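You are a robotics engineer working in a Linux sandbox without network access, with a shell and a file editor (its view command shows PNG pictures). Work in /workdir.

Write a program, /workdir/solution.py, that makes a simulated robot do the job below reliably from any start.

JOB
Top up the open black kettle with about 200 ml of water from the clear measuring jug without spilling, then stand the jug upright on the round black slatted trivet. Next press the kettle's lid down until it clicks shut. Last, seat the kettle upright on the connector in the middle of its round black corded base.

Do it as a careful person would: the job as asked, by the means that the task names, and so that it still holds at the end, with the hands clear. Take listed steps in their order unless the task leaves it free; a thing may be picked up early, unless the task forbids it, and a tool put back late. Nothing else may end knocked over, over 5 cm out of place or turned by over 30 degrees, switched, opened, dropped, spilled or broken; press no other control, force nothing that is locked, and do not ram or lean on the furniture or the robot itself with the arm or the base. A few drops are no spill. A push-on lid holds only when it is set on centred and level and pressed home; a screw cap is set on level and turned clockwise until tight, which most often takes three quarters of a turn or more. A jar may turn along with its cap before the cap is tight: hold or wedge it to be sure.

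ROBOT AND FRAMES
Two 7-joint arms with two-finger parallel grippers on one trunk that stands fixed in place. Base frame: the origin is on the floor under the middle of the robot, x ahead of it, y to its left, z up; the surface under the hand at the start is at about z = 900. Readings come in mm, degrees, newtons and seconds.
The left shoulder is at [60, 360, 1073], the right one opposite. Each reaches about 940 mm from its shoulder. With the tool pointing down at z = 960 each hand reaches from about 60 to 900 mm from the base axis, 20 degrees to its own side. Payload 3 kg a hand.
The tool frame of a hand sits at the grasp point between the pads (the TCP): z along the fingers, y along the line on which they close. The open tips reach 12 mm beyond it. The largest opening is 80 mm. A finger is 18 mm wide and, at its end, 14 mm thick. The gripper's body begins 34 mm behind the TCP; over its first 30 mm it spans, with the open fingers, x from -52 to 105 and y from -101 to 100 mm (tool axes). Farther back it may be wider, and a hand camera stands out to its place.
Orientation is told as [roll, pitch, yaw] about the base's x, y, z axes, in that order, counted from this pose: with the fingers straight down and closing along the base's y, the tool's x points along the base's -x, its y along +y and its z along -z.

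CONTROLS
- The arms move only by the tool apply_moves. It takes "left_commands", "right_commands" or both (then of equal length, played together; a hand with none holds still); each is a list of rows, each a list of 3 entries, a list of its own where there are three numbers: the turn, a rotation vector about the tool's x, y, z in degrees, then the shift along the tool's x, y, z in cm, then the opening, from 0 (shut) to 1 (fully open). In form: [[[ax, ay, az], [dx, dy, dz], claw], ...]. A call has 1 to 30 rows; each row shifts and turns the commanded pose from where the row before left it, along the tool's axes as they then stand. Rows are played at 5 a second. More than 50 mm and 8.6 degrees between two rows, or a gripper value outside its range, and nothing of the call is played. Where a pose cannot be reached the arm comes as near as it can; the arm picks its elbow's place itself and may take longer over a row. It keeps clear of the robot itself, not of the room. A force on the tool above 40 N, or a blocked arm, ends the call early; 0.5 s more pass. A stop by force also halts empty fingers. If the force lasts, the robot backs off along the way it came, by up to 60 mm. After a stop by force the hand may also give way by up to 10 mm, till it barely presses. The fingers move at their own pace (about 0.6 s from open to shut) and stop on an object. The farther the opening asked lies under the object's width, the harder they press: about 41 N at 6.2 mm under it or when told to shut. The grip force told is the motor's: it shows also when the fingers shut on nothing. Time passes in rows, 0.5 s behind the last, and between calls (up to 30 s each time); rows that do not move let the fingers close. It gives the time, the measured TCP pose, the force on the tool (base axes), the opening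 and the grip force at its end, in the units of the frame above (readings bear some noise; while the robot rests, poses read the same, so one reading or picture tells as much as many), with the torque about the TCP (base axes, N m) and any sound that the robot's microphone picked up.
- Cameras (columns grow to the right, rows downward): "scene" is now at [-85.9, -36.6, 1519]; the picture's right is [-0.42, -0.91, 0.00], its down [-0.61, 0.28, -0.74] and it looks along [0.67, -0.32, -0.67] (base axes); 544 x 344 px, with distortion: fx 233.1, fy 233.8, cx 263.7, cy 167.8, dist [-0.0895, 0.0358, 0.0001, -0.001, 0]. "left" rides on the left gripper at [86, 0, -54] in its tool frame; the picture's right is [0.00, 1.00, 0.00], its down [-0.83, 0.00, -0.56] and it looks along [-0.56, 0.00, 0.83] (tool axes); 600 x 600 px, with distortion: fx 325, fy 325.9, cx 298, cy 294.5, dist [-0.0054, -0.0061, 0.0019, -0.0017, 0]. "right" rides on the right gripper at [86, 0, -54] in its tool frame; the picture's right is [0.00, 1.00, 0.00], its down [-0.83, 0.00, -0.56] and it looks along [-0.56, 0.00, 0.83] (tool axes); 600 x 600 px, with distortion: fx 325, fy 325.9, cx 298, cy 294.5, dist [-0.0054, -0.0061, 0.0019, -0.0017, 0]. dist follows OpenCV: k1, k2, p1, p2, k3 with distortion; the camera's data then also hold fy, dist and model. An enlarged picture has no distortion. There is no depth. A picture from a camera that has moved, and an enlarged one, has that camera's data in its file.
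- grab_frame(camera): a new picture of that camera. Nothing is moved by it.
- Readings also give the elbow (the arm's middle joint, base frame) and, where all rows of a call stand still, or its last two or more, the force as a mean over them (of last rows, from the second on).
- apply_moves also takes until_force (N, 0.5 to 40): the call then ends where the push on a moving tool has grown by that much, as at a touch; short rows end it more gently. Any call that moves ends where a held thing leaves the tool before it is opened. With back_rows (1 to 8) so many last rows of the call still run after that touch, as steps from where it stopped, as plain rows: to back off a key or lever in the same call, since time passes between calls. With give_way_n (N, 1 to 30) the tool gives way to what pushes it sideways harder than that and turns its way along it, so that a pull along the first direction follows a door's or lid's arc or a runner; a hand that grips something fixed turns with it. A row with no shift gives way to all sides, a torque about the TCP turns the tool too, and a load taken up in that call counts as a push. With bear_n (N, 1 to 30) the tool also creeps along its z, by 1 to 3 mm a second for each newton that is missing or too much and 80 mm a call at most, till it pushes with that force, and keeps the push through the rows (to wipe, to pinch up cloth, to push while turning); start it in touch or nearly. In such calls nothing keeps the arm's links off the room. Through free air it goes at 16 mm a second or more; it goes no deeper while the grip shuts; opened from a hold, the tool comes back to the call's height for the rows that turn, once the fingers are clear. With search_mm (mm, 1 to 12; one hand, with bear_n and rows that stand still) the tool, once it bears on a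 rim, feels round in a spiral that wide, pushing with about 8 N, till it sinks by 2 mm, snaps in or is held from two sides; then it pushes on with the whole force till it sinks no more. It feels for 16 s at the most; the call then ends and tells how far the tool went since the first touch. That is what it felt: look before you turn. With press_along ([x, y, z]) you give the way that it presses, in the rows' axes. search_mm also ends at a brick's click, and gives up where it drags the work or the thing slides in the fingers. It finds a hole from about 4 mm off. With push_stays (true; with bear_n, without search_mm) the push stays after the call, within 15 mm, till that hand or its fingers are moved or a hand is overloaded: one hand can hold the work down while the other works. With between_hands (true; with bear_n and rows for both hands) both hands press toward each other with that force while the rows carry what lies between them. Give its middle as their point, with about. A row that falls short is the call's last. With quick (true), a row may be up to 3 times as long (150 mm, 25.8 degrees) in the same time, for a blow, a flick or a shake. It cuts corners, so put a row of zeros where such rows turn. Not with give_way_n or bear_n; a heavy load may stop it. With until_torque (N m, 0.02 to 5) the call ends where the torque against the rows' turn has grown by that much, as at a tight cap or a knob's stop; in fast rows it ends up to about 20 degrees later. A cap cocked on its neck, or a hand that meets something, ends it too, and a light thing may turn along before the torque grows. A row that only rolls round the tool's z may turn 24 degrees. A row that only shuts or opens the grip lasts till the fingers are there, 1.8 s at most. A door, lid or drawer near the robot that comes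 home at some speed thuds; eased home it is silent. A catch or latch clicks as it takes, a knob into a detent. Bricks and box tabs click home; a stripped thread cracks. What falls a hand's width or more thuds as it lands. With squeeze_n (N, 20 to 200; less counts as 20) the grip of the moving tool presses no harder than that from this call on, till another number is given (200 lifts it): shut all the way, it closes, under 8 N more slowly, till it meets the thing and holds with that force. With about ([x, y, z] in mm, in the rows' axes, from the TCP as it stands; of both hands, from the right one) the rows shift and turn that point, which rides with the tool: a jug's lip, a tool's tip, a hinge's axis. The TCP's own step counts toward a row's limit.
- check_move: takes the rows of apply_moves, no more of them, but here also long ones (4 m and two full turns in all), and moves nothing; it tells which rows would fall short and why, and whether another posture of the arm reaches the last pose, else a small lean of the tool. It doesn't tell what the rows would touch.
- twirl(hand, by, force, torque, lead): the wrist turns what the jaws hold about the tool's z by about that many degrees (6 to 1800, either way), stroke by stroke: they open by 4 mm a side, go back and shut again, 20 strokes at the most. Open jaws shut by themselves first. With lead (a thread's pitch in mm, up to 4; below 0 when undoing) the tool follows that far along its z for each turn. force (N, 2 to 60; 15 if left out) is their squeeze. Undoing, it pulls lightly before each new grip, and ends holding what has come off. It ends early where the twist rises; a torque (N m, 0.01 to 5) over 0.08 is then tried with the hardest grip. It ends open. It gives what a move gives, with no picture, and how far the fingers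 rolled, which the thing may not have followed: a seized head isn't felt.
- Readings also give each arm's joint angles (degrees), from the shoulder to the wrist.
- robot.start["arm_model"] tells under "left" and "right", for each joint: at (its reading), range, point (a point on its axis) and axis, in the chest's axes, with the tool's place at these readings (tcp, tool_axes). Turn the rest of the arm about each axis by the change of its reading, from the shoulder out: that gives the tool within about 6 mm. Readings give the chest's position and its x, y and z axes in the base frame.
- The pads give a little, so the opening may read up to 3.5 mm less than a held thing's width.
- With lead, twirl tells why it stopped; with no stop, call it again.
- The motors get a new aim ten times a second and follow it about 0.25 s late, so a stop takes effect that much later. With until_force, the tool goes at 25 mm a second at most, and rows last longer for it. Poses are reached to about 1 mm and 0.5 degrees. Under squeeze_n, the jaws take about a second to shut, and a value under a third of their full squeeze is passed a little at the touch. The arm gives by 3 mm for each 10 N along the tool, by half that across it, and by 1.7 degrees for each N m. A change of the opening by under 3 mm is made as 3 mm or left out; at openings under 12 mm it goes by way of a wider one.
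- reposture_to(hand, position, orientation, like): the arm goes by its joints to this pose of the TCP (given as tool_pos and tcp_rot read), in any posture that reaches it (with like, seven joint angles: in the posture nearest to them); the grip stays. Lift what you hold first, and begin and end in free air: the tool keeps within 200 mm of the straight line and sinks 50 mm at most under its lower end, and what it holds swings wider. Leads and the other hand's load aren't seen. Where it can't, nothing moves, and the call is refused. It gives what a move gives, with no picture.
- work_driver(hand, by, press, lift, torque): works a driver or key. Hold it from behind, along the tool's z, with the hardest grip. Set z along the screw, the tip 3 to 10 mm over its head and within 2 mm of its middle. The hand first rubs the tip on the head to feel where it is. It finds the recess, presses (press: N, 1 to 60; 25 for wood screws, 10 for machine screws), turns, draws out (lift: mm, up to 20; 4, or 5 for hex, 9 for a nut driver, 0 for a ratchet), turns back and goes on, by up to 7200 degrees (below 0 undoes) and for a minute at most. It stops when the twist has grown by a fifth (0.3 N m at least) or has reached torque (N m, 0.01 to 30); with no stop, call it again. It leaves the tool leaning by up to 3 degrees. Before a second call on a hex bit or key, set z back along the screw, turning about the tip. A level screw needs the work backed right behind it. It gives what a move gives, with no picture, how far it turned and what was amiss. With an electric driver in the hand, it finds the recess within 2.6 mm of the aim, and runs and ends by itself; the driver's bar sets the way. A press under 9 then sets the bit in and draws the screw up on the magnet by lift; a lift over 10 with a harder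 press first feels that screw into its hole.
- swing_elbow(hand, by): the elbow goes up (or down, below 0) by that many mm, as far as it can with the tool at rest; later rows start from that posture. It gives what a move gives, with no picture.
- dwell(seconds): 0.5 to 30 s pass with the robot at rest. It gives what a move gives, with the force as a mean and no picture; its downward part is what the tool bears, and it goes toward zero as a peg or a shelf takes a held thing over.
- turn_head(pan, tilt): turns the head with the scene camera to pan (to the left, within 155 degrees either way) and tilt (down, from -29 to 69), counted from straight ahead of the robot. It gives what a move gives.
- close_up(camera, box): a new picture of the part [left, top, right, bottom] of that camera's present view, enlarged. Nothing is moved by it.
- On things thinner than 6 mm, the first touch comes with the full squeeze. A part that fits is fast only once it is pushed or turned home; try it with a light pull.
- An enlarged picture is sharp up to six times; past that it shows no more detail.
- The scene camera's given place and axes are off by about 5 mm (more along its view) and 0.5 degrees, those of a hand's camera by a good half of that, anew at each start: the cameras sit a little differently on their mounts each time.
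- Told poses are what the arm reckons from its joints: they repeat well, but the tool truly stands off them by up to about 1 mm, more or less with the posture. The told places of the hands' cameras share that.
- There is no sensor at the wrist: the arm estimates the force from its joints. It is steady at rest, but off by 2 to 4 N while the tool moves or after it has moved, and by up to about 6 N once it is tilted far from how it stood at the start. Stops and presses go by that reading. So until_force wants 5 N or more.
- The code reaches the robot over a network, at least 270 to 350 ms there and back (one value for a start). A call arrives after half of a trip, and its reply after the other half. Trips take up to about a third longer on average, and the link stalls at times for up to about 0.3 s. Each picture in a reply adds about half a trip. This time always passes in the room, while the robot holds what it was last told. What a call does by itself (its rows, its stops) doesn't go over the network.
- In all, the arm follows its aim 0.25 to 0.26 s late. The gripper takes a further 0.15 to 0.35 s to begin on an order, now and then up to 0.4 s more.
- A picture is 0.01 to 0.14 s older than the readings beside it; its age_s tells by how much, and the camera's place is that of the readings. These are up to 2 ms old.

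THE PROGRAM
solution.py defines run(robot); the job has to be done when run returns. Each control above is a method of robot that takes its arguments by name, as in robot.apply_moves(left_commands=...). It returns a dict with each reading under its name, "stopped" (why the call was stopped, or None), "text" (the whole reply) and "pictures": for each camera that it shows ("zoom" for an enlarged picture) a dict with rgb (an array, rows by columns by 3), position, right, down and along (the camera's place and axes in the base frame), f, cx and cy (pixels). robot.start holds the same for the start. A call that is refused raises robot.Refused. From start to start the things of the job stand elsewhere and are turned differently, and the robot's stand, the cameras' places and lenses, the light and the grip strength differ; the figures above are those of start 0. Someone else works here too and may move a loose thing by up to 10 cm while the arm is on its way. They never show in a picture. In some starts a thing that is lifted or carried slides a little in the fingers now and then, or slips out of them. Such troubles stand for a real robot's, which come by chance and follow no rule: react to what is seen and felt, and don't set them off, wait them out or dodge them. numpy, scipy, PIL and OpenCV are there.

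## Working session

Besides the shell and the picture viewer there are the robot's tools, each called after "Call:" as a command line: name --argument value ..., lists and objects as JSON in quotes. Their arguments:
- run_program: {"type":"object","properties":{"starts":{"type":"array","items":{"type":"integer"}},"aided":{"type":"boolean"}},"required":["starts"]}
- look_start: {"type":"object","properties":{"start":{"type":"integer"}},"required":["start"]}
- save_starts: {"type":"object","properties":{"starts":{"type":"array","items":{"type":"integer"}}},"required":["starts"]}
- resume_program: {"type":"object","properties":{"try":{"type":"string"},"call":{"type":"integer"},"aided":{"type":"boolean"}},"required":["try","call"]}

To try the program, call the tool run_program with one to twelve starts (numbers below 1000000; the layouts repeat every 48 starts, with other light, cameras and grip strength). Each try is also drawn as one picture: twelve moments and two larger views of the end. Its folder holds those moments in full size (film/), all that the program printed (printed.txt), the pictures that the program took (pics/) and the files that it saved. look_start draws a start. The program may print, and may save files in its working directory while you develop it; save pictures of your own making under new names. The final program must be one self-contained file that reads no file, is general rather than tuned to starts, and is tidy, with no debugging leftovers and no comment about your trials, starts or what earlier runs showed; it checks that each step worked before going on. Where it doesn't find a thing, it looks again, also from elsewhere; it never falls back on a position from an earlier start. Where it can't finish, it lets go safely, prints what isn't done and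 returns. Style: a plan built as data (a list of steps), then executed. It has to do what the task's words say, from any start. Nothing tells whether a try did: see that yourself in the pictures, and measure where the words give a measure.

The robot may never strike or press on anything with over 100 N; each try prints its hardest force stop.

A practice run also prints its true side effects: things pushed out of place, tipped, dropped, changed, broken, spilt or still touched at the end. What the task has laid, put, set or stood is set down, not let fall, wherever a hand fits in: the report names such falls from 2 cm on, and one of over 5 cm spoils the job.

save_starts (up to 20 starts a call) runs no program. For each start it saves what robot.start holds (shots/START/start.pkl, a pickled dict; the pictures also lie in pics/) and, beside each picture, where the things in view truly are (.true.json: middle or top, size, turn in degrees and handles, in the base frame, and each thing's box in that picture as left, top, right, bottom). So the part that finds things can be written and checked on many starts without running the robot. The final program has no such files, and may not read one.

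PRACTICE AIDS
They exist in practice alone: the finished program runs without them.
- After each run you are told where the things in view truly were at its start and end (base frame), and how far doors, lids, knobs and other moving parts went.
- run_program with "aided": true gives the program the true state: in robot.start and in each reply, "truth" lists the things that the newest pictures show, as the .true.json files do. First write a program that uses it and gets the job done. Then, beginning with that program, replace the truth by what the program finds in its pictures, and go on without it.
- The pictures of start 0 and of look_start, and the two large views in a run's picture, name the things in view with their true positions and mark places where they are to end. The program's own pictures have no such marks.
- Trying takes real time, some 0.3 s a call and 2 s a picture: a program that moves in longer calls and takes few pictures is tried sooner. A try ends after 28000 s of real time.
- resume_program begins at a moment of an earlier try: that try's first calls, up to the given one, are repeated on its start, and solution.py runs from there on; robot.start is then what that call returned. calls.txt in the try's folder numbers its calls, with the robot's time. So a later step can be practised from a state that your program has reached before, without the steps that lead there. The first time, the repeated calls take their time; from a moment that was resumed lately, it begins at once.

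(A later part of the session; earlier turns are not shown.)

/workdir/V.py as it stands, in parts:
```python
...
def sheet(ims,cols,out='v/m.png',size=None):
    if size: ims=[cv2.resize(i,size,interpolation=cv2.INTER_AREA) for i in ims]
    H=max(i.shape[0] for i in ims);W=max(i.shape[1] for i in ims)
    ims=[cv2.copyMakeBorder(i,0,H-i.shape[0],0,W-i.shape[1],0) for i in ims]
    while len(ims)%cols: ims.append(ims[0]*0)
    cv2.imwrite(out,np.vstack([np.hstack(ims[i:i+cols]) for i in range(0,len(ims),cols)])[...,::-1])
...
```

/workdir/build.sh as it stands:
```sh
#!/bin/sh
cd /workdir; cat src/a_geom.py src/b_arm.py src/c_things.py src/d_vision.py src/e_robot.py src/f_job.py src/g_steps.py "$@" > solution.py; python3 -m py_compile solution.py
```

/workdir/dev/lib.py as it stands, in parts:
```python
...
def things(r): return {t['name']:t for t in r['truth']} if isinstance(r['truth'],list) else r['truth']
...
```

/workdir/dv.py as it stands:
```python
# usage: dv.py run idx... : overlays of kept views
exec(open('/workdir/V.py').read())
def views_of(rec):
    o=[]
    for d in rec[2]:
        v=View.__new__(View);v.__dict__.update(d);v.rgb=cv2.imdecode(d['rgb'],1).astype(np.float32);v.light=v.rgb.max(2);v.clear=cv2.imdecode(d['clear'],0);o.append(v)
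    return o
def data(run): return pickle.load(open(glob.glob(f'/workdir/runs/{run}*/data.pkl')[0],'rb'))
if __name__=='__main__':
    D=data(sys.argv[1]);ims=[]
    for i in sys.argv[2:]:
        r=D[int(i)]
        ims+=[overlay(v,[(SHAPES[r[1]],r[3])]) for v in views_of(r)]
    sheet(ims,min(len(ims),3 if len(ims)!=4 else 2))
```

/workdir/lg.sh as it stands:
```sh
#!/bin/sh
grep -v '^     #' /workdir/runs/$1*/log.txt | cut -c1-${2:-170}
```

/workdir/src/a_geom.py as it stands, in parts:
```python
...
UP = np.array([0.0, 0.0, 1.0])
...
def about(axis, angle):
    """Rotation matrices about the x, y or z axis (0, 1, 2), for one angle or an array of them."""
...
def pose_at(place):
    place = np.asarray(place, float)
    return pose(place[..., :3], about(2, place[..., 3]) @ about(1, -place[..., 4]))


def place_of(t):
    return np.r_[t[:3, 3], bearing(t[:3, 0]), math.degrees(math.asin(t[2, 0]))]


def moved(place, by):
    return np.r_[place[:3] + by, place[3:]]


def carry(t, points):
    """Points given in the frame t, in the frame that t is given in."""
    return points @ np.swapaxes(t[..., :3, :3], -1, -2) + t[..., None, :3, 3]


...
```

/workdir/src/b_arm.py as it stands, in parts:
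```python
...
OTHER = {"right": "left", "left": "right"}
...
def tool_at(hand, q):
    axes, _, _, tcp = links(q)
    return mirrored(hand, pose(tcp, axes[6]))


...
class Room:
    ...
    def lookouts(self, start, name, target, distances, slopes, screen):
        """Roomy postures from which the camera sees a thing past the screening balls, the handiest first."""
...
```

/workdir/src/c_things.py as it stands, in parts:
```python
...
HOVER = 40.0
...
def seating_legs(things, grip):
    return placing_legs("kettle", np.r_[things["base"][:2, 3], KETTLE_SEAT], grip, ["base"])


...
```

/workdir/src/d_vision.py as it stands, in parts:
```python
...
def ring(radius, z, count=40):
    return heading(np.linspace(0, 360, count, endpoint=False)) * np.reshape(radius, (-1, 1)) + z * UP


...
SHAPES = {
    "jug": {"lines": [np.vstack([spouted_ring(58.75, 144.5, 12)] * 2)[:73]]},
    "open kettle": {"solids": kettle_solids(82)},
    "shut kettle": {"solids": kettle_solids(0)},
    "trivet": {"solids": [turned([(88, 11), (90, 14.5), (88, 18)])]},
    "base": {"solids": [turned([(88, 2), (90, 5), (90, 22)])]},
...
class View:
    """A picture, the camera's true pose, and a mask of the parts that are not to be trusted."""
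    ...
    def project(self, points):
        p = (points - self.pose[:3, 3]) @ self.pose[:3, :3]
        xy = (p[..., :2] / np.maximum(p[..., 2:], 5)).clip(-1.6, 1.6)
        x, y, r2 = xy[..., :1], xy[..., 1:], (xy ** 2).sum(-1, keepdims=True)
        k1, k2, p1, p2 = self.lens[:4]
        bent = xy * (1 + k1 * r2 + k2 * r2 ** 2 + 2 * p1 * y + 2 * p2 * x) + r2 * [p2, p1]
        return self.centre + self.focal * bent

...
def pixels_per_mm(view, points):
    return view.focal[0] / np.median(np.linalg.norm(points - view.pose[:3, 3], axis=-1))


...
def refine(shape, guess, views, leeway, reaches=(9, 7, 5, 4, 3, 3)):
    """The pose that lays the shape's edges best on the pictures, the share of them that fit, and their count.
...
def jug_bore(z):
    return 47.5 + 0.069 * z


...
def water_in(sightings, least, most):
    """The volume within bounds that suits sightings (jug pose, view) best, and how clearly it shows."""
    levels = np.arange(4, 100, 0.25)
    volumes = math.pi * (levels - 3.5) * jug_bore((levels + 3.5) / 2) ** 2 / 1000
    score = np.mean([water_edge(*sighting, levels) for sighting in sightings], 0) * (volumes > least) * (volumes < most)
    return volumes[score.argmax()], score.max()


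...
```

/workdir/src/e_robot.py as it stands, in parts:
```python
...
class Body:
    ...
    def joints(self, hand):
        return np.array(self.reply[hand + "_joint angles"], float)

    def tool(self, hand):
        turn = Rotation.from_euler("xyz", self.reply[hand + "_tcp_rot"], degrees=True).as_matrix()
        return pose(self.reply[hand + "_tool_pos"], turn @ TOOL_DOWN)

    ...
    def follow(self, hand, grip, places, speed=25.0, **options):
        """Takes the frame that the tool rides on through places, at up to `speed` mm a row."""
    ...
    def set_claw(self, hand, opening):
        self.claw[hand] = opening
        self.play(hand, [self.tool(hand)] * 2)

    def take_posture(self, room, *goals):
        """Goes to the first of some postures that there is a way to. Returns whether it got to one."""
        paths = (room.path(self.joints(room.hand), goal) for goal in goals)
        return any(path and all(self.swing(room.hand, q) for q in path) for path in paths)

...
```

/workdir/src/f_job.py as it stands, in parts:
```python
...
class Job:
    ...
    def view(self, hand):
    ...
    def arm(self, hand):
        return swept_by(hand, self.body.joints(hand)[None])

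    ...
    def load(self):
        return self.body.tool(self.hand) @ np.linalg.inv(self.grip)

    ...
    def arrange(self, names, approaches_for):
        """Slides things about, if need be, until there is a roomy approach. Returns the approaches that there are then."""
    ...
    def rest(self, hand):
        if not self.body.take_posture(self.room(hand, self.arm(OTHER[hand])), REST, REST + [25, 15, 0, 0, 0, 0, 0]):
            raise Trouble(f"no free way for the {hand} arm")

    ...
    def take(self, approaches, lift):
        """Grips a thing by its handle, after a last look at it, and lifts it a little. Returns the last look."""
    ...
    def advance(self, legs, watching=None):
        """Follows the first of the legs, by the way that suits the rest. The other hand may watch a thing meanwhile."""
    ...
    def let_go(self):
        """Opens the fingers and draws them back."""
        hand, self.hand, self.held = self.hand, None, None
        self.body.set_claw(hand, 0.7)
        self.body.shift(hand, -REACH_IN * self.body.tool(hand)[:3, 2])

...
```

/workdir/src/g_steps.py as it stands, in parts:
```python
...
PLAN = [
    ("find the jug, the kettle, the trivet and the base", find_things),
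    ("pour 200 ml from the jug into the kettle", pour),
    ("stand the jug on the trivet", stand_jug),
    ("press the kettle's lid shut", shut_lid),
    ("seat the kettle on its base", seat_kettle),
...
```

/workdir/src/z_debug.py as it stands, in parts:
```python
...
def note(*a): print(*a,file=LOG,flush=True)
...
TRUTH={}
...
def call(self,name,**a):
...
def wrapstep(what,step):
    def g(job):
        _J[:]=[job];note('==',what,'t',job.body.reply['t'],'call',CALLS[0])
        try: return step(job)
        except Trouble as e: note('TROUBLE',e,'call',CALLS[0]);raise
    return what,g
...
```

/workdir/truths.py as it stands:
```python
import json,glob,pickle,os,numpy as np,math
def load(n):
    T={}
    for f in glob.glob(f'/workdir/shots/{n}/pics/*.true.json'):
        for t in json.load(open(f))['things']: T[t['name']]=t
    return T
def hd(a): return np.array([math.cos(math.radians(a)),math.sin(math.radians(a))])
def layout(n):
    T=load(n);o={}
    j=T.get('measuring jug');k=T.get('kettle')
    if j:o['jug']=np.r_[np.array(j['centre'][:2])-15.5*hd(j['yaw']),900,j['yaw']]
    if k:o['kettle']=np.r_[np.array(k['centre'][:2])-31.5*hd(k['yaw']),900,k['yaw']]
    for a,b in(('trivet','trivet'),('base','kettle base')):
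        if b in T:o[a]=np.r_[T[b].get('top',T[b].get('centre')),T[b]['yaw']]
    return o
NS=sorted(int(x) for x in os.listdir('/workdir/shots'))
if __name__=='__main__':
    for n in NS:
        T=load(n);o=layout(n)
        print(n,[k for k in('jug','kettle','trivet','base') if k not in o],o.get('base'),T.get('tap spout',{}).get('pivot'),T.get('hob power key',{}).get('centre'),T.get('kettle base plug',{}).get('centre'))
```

View /workdir/v/m.png

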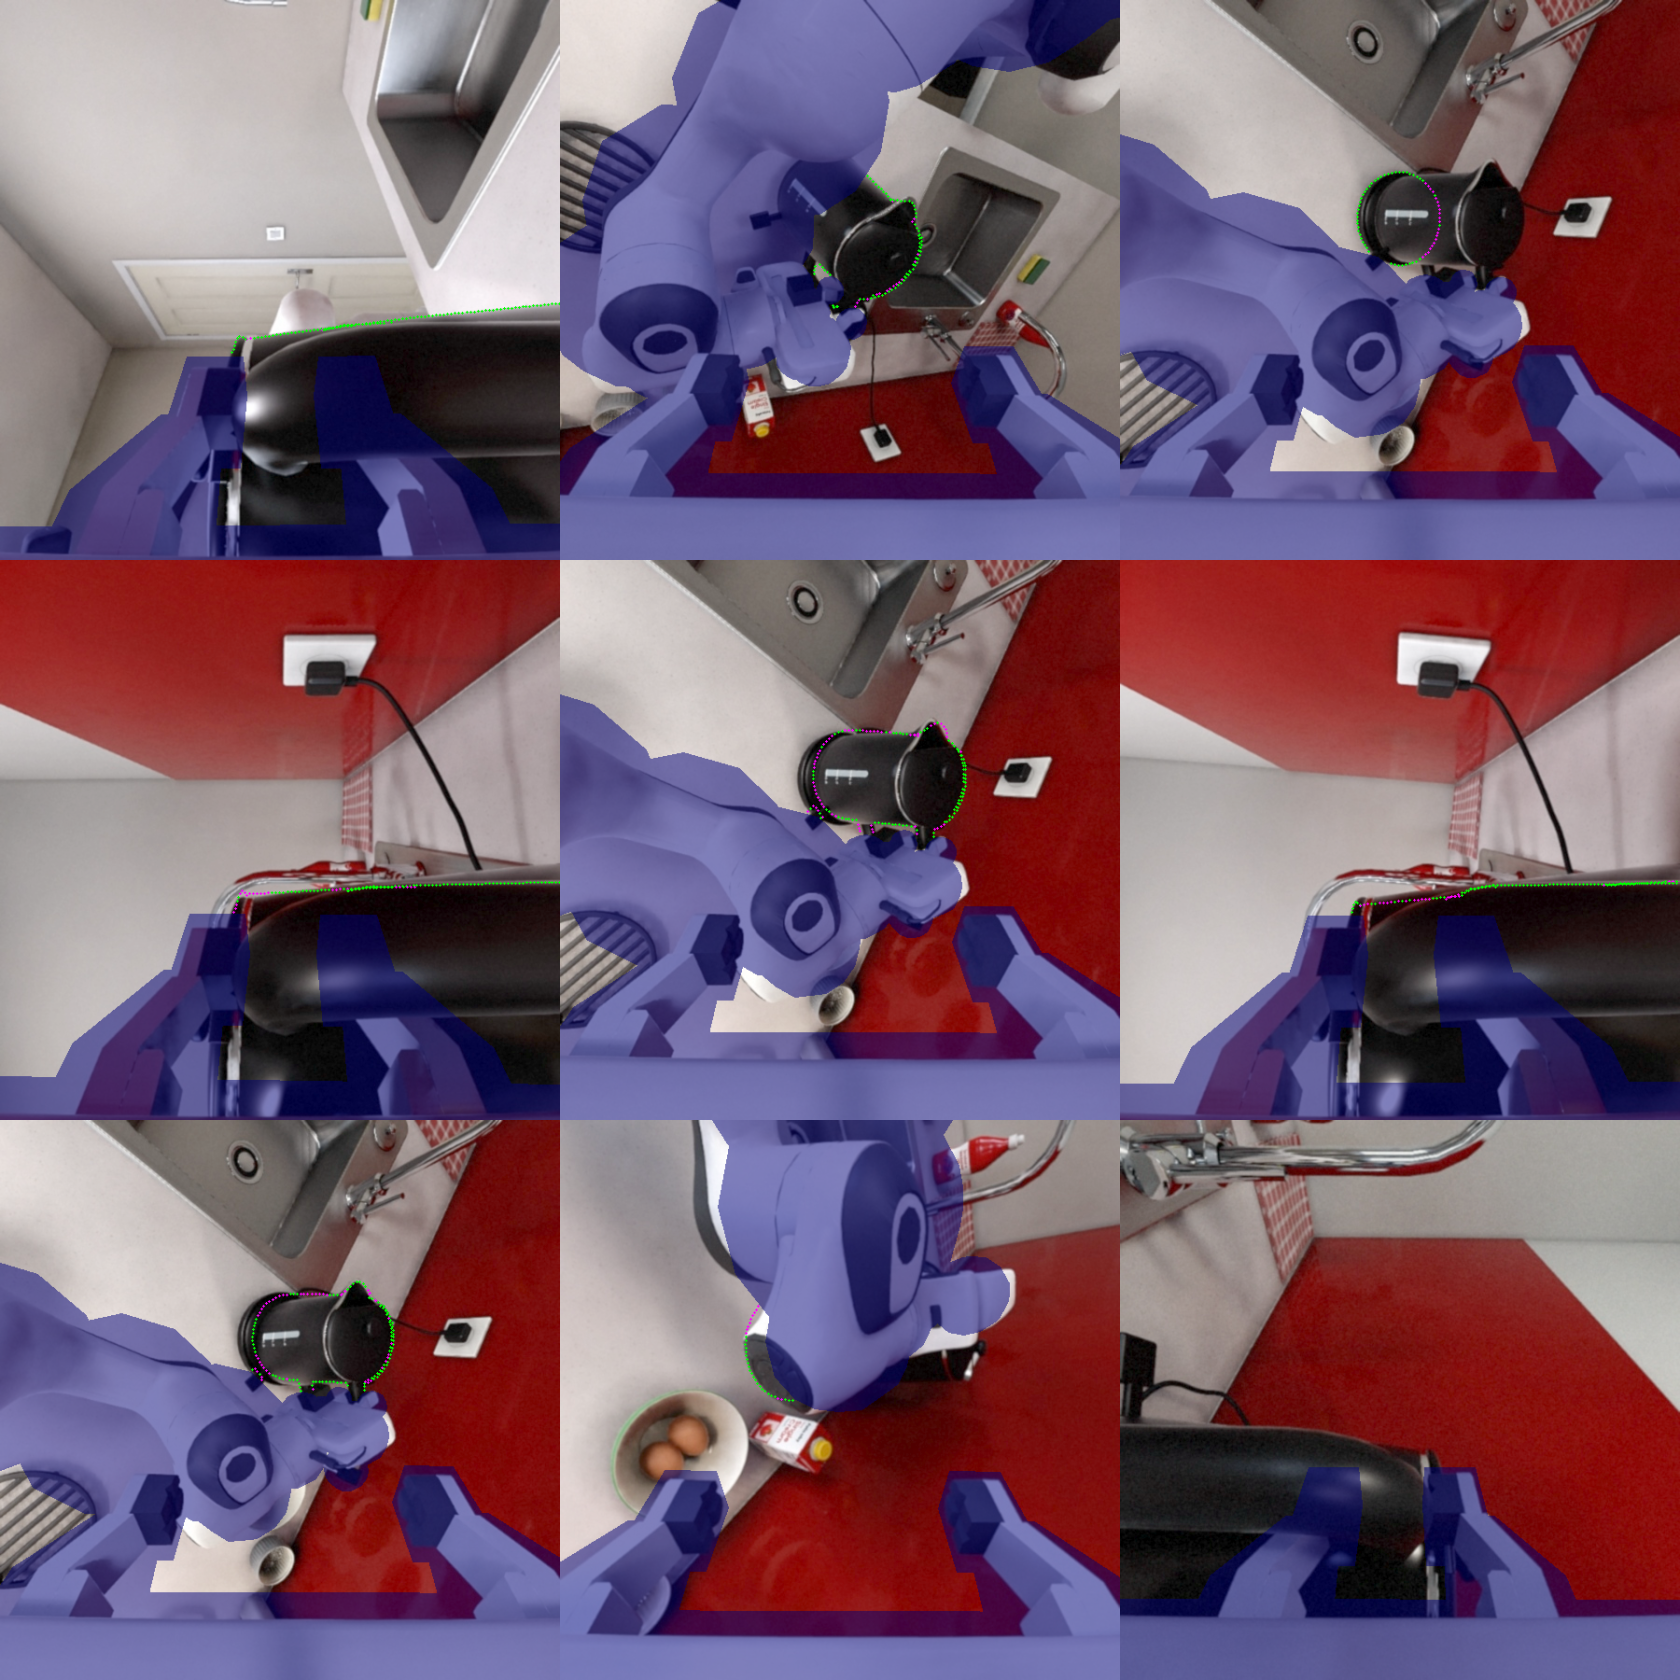

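```bash
cd /workdir; cat > /tmp/x.py <<'E'
def tol(job):
    b=job.body
    job.take(job.arrange(["kettle"], job.for_seating), HOVER)
    job.advance(seating_legs(job.things, job.grip),'base')
    yaw=place_of(job.load())[3];B=np.array([729,237,917.]);h=job.hand
    def tr():
        r=b.call('grab_frame',camera='right');T={t['name']:t for t in r['truth']};k=T['kettle'];l=T['kettle lid']
        return np.r_[TRUTH['kettle'][:3]-B,k['yaw'],k['tilt']],T.get('kettle base',{}).get('top')
    for off in([0,0],[5,0],[8,0],[-8,0],[0,8],[0,-8],[12,0],[-12,0],[0,12],[16,0]):
        p=np.r_[B+about(2,yaw)@[*off,0],yaw,0]
        b.follow(h,job.grip,[moved(p,15*UP)],5);note('off',off,'->',(p[:3]-B),'hover',*tr(),b.reply[h+'_ft_force'])
        o=[]
        for z in(6,3,0,-3,-6):
            b.follow(h,job.grip,[moved(p,z*UP)],3);o.append(b.reply[h+'_ft_force'][2])
        note('   down',*tr(),o)
        b.set_claw(h,.7);b.call('dwell',seconds=1);note('   open',*tr())
        t=TRUTH['kettle'].copy();t[4]=0;t[2]=max(t[2],917);b.follow(h,job.grip,[t],3);b.set_claw(h,0);b.follow(h,job.grip,[moved(t,20*UP)],5)
    job.things['kettle']=pose_at(np.r_[B,yaw,0]);b.follow(h,job.grip,[np.r_[B,yaw,0]],3);job.let_go();job.rest('left')
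def zoom(job):
    b=job.body;out=[];job.rest('right')
    for hand,dist,slope in(('right',300,8),('right',300,25),('right',350,50),('left',450,20)):
      for rep in range(2):
        room=job.room(hand,job.arm(OTHER[hand]));c=job.things['jug'][:3,3]+50*UP
        L=room.lookouts(b.joints(hand),'jug',c,[dist,dist+80],[slope,slope+8],job.arm(OTHER[hand]))
        if rep: L=[q for q in L if math.dist(tool_at(hand,q)[:3,3],b.tool(hand)[:3,3])>250]
        if not b.take_posture(room,*L[:8]): note('no',hand,slope);continue
        v=job.view(hand);u=v.project(c);r=95*pixels_per_mm(v,c[None])
        z=b.call('close_up',camera=hand,box=[int(x) for x in(u[0]-r,u[1]-r,u[0]+r,u[1]+r)])['pictures']['zoom']
        out.append((hand,slope,z,job.mounts[hand],job.things['jug']));note('zoom',z['rgb'].shape,z['f'],z.keys())
      job.rest(hand)
    pickle.dump(out,open('zoom.pkl','wb'))
PLAN[1:]=[wrapstep('zoom',zoom),PLAN[3],wrapstep('tol',tol)]
ATTEMPTS=1
E
./build.sh src/z_debug.py /tmp/x.py
```

```text
(no output)
```

Call:
run_program --starts '[8]' --aided true

```text
start 8: the program ran to its end; ended at 429 s after 228 calls; force stops 1, the hardest at 45 N; side effects: none; picture: runs/022_start8/film.png
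truly, at the start (base frame, mm): measuring jug middle [403.0, -456.0, 972.0], turned -109.0 degrees; kettle middle [462.0, 95.0, 998.0], turned -5.0 degrees; trivet top [493.0, -216.0, 918.0], turned 67.0 degrees; kettle lid middle [484.0, 94.0, 1156.0], turned to 81.8 degrees (shut 0.0, open 82.0); kettle base top [729.0, 237.0, 917.0], turned 8.0 degrees; tap spout middle [662.0, 590.0, 1172.0], turned to 0.0 degrees (shut 0.0, open 60.0)
truly, at the end (base frame, mm): measuring jug middle [403.0, -456.0, 972.0], turned -109.0 degrees; kettle middle [484.0, 127.0, 998.0], turned -29.0 degrees; kettle lid middle [460.0, 141.0, 1099.0], turned to -0.0 degrees (shut 0.0, open 82.0); kettle base top [726.0, 238.0, 917.0], turned 6.0 degrees; kettle switch middle [459.0, 31.0, 922.0], turned to 0.0 degrees (shut 0.0, open 14.0); trivet middle [493.0, -216.0, 909.0], turned 67.0 degrees; kettle base middle [726.0, 238.0, 911.0], turned -44.0 degrees; top drawer unit drawer middle [540.0, -100.0, 777.0], slid to 0.0 (shut 0.0, open 635.0); egg middle [834.0, -21.0, 929.0], turned 86.0 degrees; egg dish middle [835.0, -40.0, 934.0], turned -90.0 degrees; egg middle [840.0, -62.0, 928.0], turned -127.0 degrees; lid middle [930.0, 80.0, 1031.0], turned -78.0 degrees; single cream carton middle [930.0, 80.0, 966.0], turned -78.0 degrees
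truly, parts that move: kettle lid turns from 0 (shut) to 82 (open) degrees: 81.8 at the start, -0 to 81.8 on the way, -0 at the end; tap spout turns from 0 (shut) to 60 (open) degrees: 0 at the start, 0 to 0 on the way, 0 at the end; left zone key slides from 0 (shut) to 2 (open) mm: -0 at the start, -0 to -0 on the way, -0 at the end; right zone key slides from 0 (shut) to 2 (open) mm: -0 at the start, -0 to -0 on the way, -0 at the end; plus key slides from 0 (shut) to 2 (open) mm: -0 at the start, -0 to -0 on the way, -0 at the end; hob power key slides from 0 (shut) to 2 (open) mm: -0 at the start, -0 to -0 on the way, -0 at the end; top pan drawer unit pan drawer slides from 0 (shut) to 635 (open) mm: 0 at the start, 0 to 0 on the way, 0 at the end; middle zone key slides from 0 (shut) to 2 (open) mm: -0 at the start, -0 to -0 on the way, -0 at the end
Trouble while trying to tol: the left hand was stopped: stopped in row 5 (left hand): the force on the tool passed its limit at 45 N (the readings are from after the stop); the commanded pose is now the measured one.
Trouble while trying to let go safely: the left hand fell short.
Not done: .
```

```bash
cd /workdir; ./lg.sh 022 200| sed -n 7,80p | grep -v "search\|posture off"; python3 - <<'E'
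exec(open('V.py').read())
Z=pickle.load(open('runs/022_start8/zoom.pkl','rb'))
sheet([z[2]['rgb'] for z in Z][:6],3,size=(600,600))
E
```

```text
== zoom t 5.1 call 6
zoom (600, 600, 3) 965.5 dict_keys(['position', 'right', 'down', 'along', 'f', 'cx', 'cy', 'age_s', 'rgb'])
zoom (600, 600, 3) 965.5 dict_keys(['position', 'right', 'down', 'along', 'f', 'cx', 'cy', 'age_s', 'rgb'])
zoom (600, 600, 3) 965.5 dict_keys(['position', 'right', 'down', 'along', 'f', 'cx', 'cy', 'age_s', 'rgb'])
zoom (600, 600, 3) 968.0 dict_keys(['position', 'right', 'down', 'along', 'f', 'cx', 'cy', 'age_s', 'rgb'])
zoom (600, 600, 3) 1125.1 dict_keys(['position', 'right', 'down', 'along', 'f', 'cx', 'cy', 'age_s', 'rgb'])
zoom (600, 600, 3) 1122.9 dict_keys(['position', 'right', 'down', 'along', 'f', 'cx', 'cy', 'age_s', 'rgb'])
zoom (600, 600, 3) 1400.6 dict_keys(['position', 'right', 'down', 'along', 'f', 'cx', 'cy', 'age_s', 'rgb'])
zoom (600, 600, 3) 1398.9 dict_keys(['position', 'right', 'down', 'along', 'f', 'cx', 'cy', 'age_s', 'rgb'])
== press the kettle's lid shut t 97.2 call 54
  watch right kettle [ 469. -126. 1138.] 7.4s
  confirmed kettle [430.   98.5 900.   -5.2   0. ] true [430.6  97.7 900.   -5.    0. ]
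   ! apply_moves None ['heard: click']
   ! apply_moves stopped in row 15 (left hand): the force on the tool changed by as much as was asked; the commanded pose now lies on the row's line, as far along as the tool got []
  let go [ 417.2   99.3 1210. ] F [0.7, -0.4, -1.2] call 67
== tol t 132.3 call 69
  arranged ['kettle'] 0.4s ('kettle', 'left', [88.0, 0.0, 179.0], [-0.3, 0.9, 0.0], 'ease 15.4 cost 0.7', [692.0, 186.0, 919.0, -53.0, 0.0])
  watch right kettle [ 376.  -75. 1352.] 4.3s
  confirmed kettle [429.   98.4 900.   -4.8   0. ] true [430.6  97.7 900.   -5.    0. ]
  took kettle 24.8 29.3 F [-6.3, -3.7, -11.6]
  watch right base [ 530.   58. 1366.] 11.9s
  advanced [724.4 234.5 957.9 -52.7   0.4] [-105.  -61.  108.   85.  -39.   57. -165.] w 24.8
off [0, 0] -> [0. 0. 0.] hover [ -0.4  -0.2  13.  -52.    1. ] None [-3.3, 3.7, -8.9]
   down [ -0.4  -2.2  -2.  -52.    1. ] None [-8.6, -9.6, -8.2, -0.3, 12.4]
   open [ -1.4  -0.2  -1.  -52.    0. ] None
off [5, 0] -> [ 3. -4.  0.] hover [  0.6  -3.2  12.  -52.    1. ] None [-4.4, 3.7, -10.4]
   down [  1.   -3.8  -3.  -53.    1. ] None [-11.1, -10.6, -10.5, -3.6, 11.3]
   open [ -0.4  -3.2  -1.  -52.    0. ] None
off [8, 0] -> [ 4.8 -6.4  0. ] hover [  3.6  -6.2  14.  -52.    1. ] None [-2.8, 3.5, -10.0]
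   down [  3.   -5.8  -2.  -53.    1. ] None [-10.2, -11.2, -9.3, 2.9, 14.5]
   open [  1.6  -4.2  -1.  -52.    0. ] None
off [-8, 0] -> [-4.8  6.4  0. ] hover [ -6.    6.2  14.  -53.    1. ] None [-4.7, 1.2, -10.7]
   down [ -5.    6.2  -3.  -53.    1. ] None [-8.6, -10.4, -6.4, -1.4, 10.6]
   open [ -4.    5.2  -2.  -53.    1. ] None
off [0, 8] -> [6.4 4.8 0. ] hover [  6.    3.2  12.  -53.    3. ] None [-4.9, 2.4, -10.6]
   down [  6.    3.2  -5.  -53.    3. ] None [-9.1, -8.1, -9.6, -3.2, 9.1]
   open [ -0.4   4.8  -1.  -52.    0. ] None
off [0, -8] -> [-6.4 -4.8  0. ] hover [ -8.4  -4.2  13.  -52.    1. ] None [-3.4, 2.0, -11.4]
   down [ -7.   -2.8  -3.  -53.    1. ] None [-8.2, -11.0, -7.7, -1.2, 9.4]
   open [ -5.   -1.8  -1.  -53.    0. ] None
off [12, 0] -> [ 7.3 -9.5  0. ] hover [  8.   -5.8  12.  -53.    2. ] None [-3.6, 3.0, -11.1]
   down [  6.6  -6.2  -6.  -52.    3. ] None [-9.8, -9.7, -6.3, -2.1, 8.6]
   open [  3.    2.2  -1.  -53.    0. ] None
off [-12, 0] -> [-7.3  9.5  0. ] hover [ -9.4   9.8  13.  -52.    1. ] None [-2.7, 1.6, -11.2]
   down [ -8.    7.2  -4.  -53.    2. ] None [-8.6, -6.6, -2.6, 7.6, 20.4]
   open [ -7.    6.2  -3.  -53.    1. ] None
off [0, 12] -> [9.5 7.3 0. ] hover [ 10.    1.2  12.  -53.    4. ] None [-5.1, -0.1, -10.1]
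   down [  8.6   0.8  -6.  -52.    4. ] None [-9.7, -10.7, -9.7, -4.8, 5.4]
   open [ -3.8   4.5  -1.  -51.    0. ] None
off [16, 0] -> [  9.7 -12.7   0. ] hover [  8.6 -13.2  14.  -52.    1. ] None [-3.7, 2.7, -10.1]
   ! apply_moves stopped in row 5 (left hand): the force on the tool passed its limit at 45 N (the readings are from after the stop); the commanded pose is now the measured one []
TROUBLE the left hand was stopped: stopped in row 5 (left hand): the force on the tool passed its limit at 45 N (the readings are from after the stop); the commanded pose is now the measured one call 
  advanced [428.5  96.5 937.8  -4.6  -0.1] [ -92.  -68.  108.   76.  -19.  123. -168.] w 24.8
  in_hand kettle [442.6 141.5 940.6 -30.8  -0.8] roll 0.0 0.44 411 moved [ -2.9   1.6  -5.3  -0.8 -26.2  -0.6] true [460.8 162.  922.  -37.   19. ]
  in_hand kettle [430.7 111.4 924.  -35.3  -2. ] roll 3.1 0.51 353 moved [ 4.2 -1.2  4.2 -3.1 -4.8  0.6] true [445.8 120.  905.  -37.   20. ]
  let go [ 502.2   48.8 1086. ] F [4.2, -4.1, 32.1] call 227
   ! apply_moves None ["left hand out of reach, approached as far as the arm can: row 1 (row 1: the arm can't take that pose from this posture; short by 0.0 mm and 3.0 degrees)"]
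end t 428.8
```

View /workdir/v/m.png

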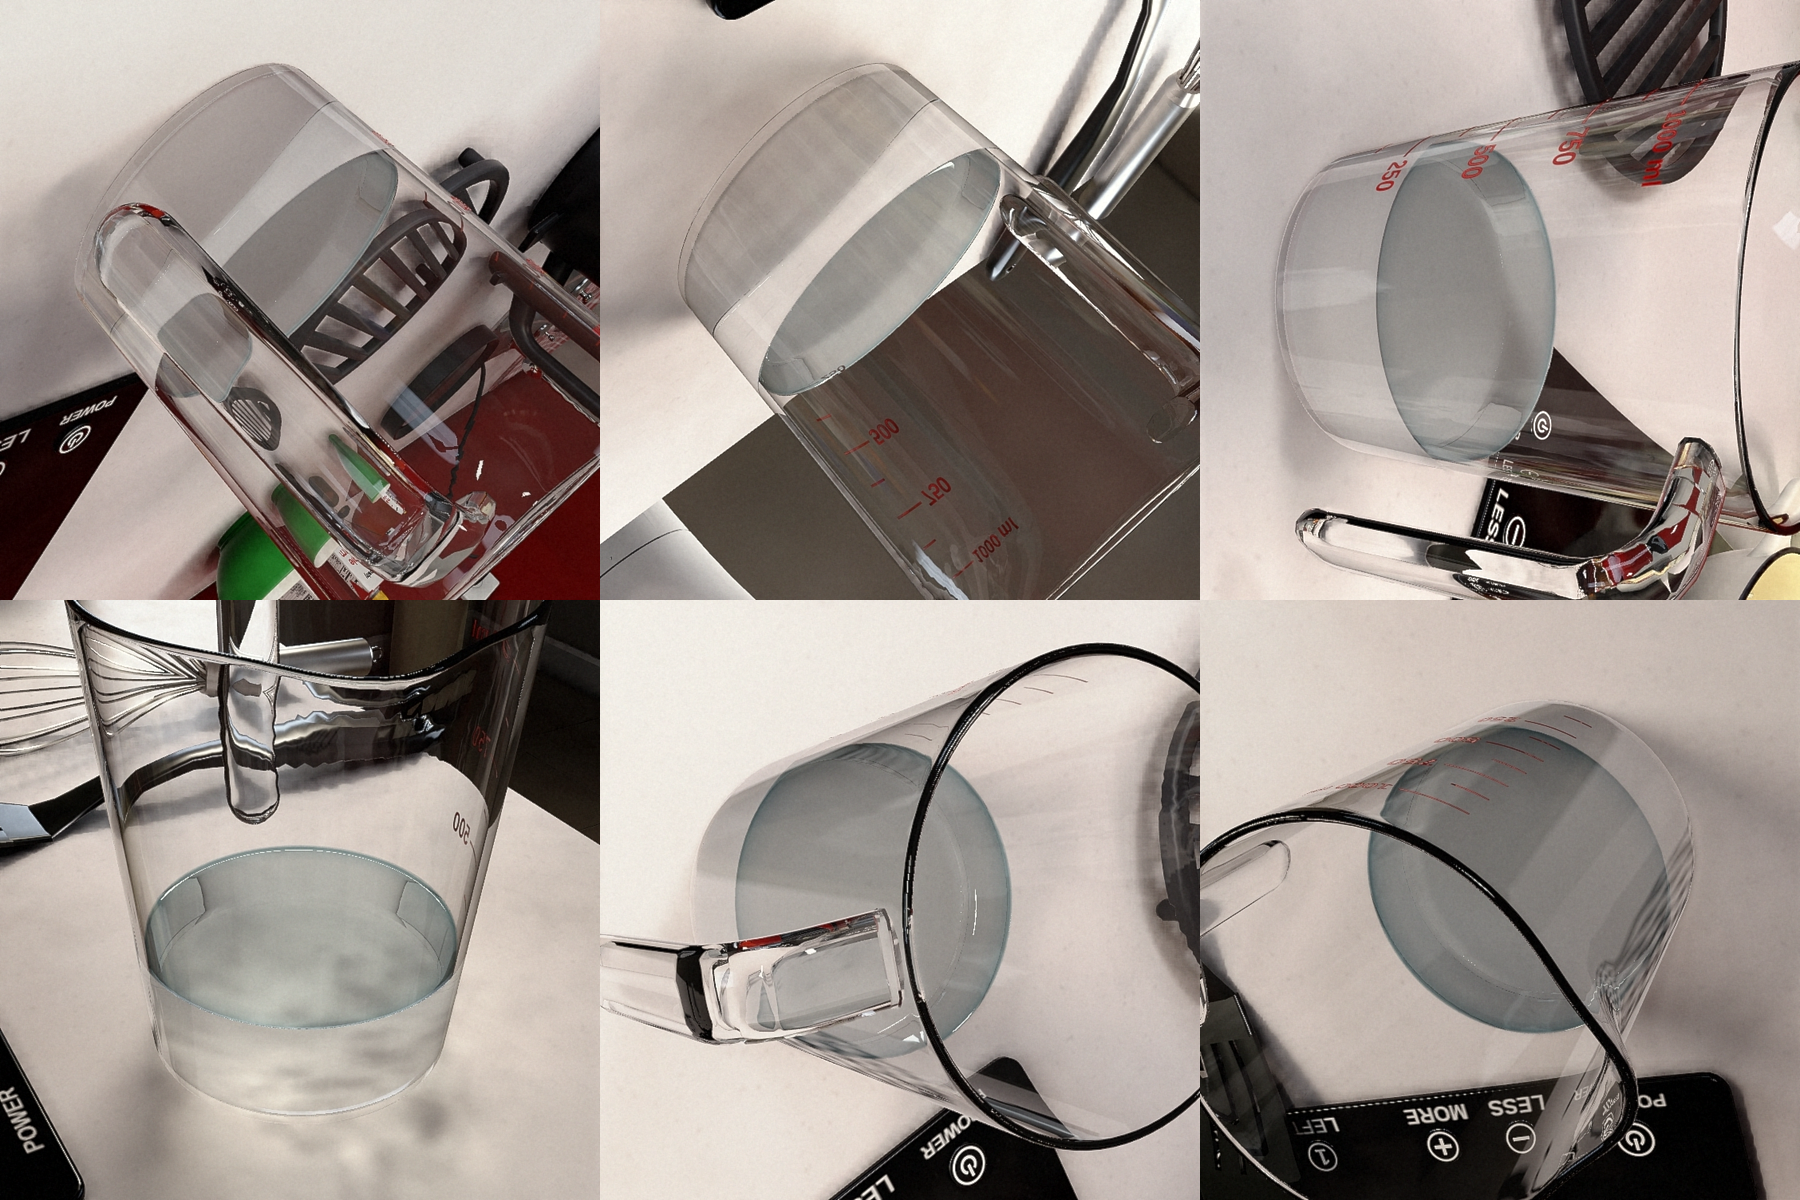

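```bash
cd /workdir; python3 - <<'E'
exec(open('V.py').read())
Z=pickle.load(open('runs/022_start8/zoom.pkl','rb'))
L=np.arange(4,140,.1);VV=math.pi*(L-3.5)*jug_bore((L+3.5)/2)**2/1000
ims=[]
for k,(hand,slope,z,m,t) in enumerate(Z):
    v=View(z,m);t2,s,c=refine(SHAPES['jug'],t,[v],[3,3,0,0,0,1])
    print(hand,slope,'%.0f %.2f'%water_in([(t,v)],100,600),place_of(t2),s,c,'%.0f %.2f'%water_in([(t2,v)],100,600))
    im=cv2.resize(z['rgb'],None,fx=1.5,fy=1.5,interpolation=cv2.INTER_CUBIC)
    for ml in(100,250,300,500,750,1000):
        h=np.interp(ml,VV,L)
        for u in v.project(carry(t,ring(jug_bore(h)+2.2,h,90))): cv2.circle(im,tuple(((u+.5)*1.5-.5).round().astype(int).tolist()),1,(0,160,0) if ml!=300 else (0,0,255),-1)
    ims.append(im)
print(np.interp([100,250,300,500,750,1000],VV,L))
sheet([ims[2],ims[1]],2)
E
```

```text
right 8 285 0.14 [ 408.6 -440.6  900.  -109.6   -0. ] 0.15454545454545454 110 285 0.14
right 8 289 0.18 [ 408.4 -440.9  900.  -109.6   -0. ] 0.0 108 289 0.18
right 25 285 0.17 [ 410.1 -440.   900.  -109.6    0. ] 0.872 125 271 0.22
right 25 279 0.21 [ 407.8 -442.8  900.  -108.9   -0. ] 0.49612403100775193 129 273 0.25
right 50 271 0.21 [ 408.1 -441.6  900.  -109.7   -0. ] 0.875 232 279 0.23
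right 50 275 0.28 [ 408.5 -441.3  900.  -109.1   -0. ] 0.6635514018691588 214 271 0.28
left 20 287 0.19 [ 409.6 -435.6  900.  -109.4    0. ] 0.23529411764705882 136 529 0.08
left 20 295 0.19 [ 407.9 -440.2  900.  -109.4    0. ] 0.4083333333333333 120 293 0.19
[ 17.2  36.8  43.1  67.3  95.6 122. ]
```

View /workdir/v/m.png

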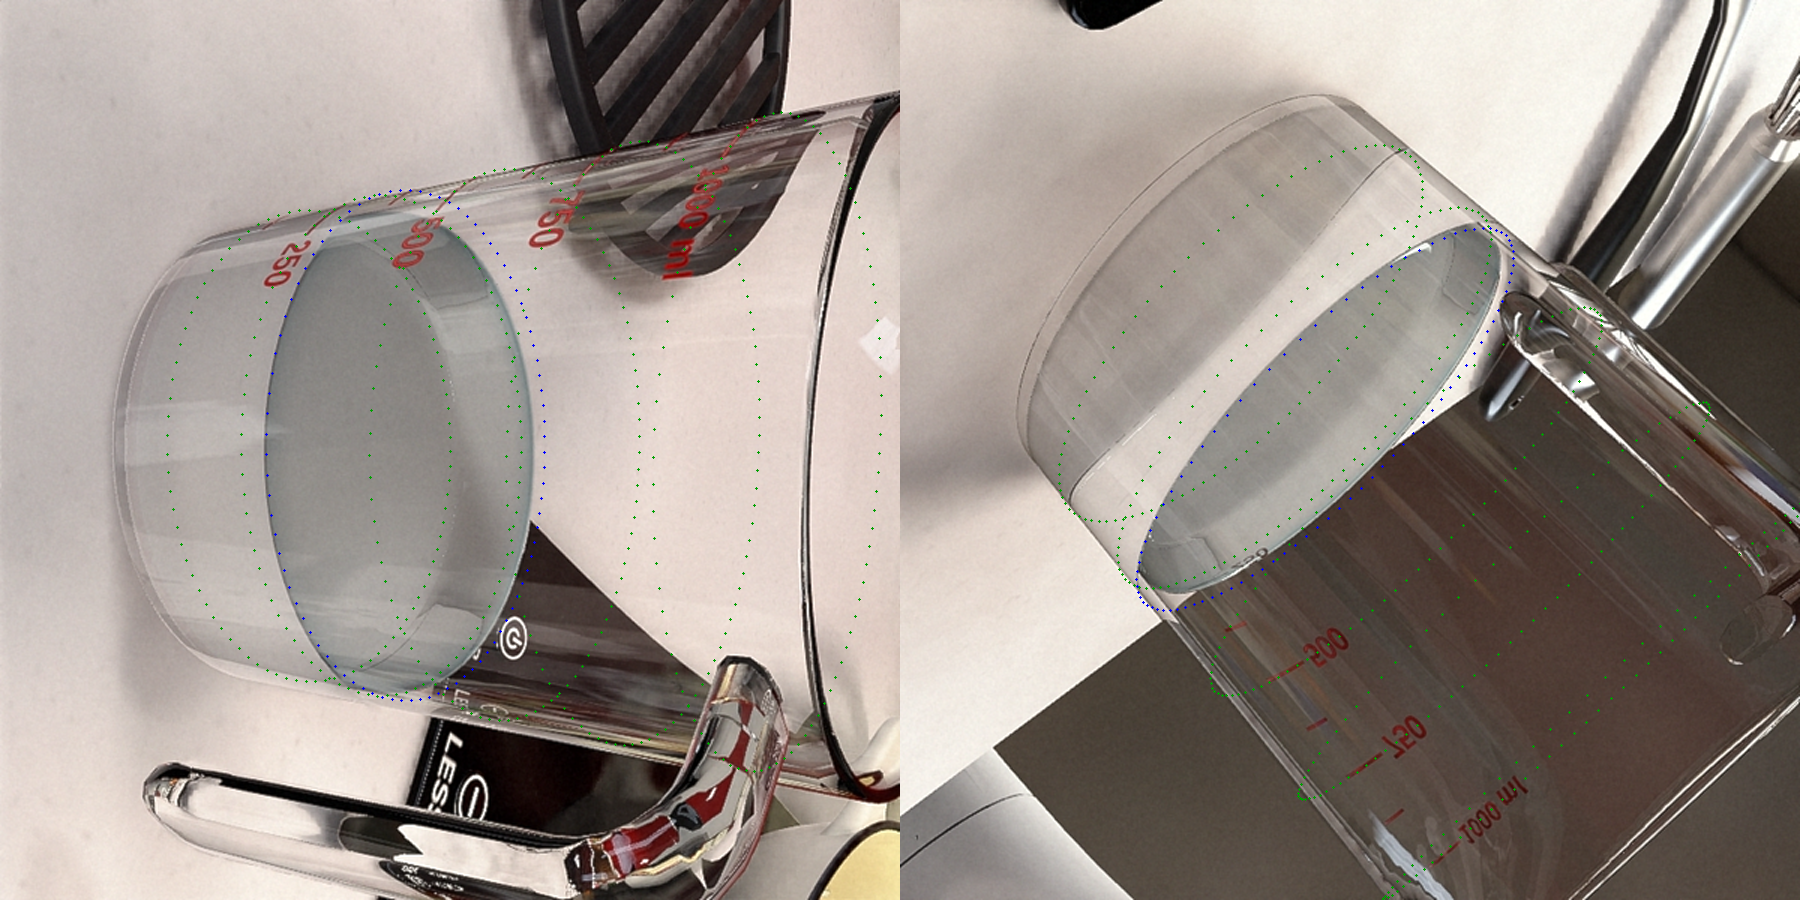

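```bash
cd /workdir; grep -n -A1 "0.49 2\|in_hand jug \[ 426.9\|in_hand jug \[ 408.8\|in_hand jug \[ 547.6   47.6" runs/020*/log.txt | grep '#'; python3 dv.py 020 12 13 14 15 | head
```

```text
34-     #12 call 28
37-     #13 call 35
42-     #14 call 37
44-     #15 call 39
78-     #28 call 82
```

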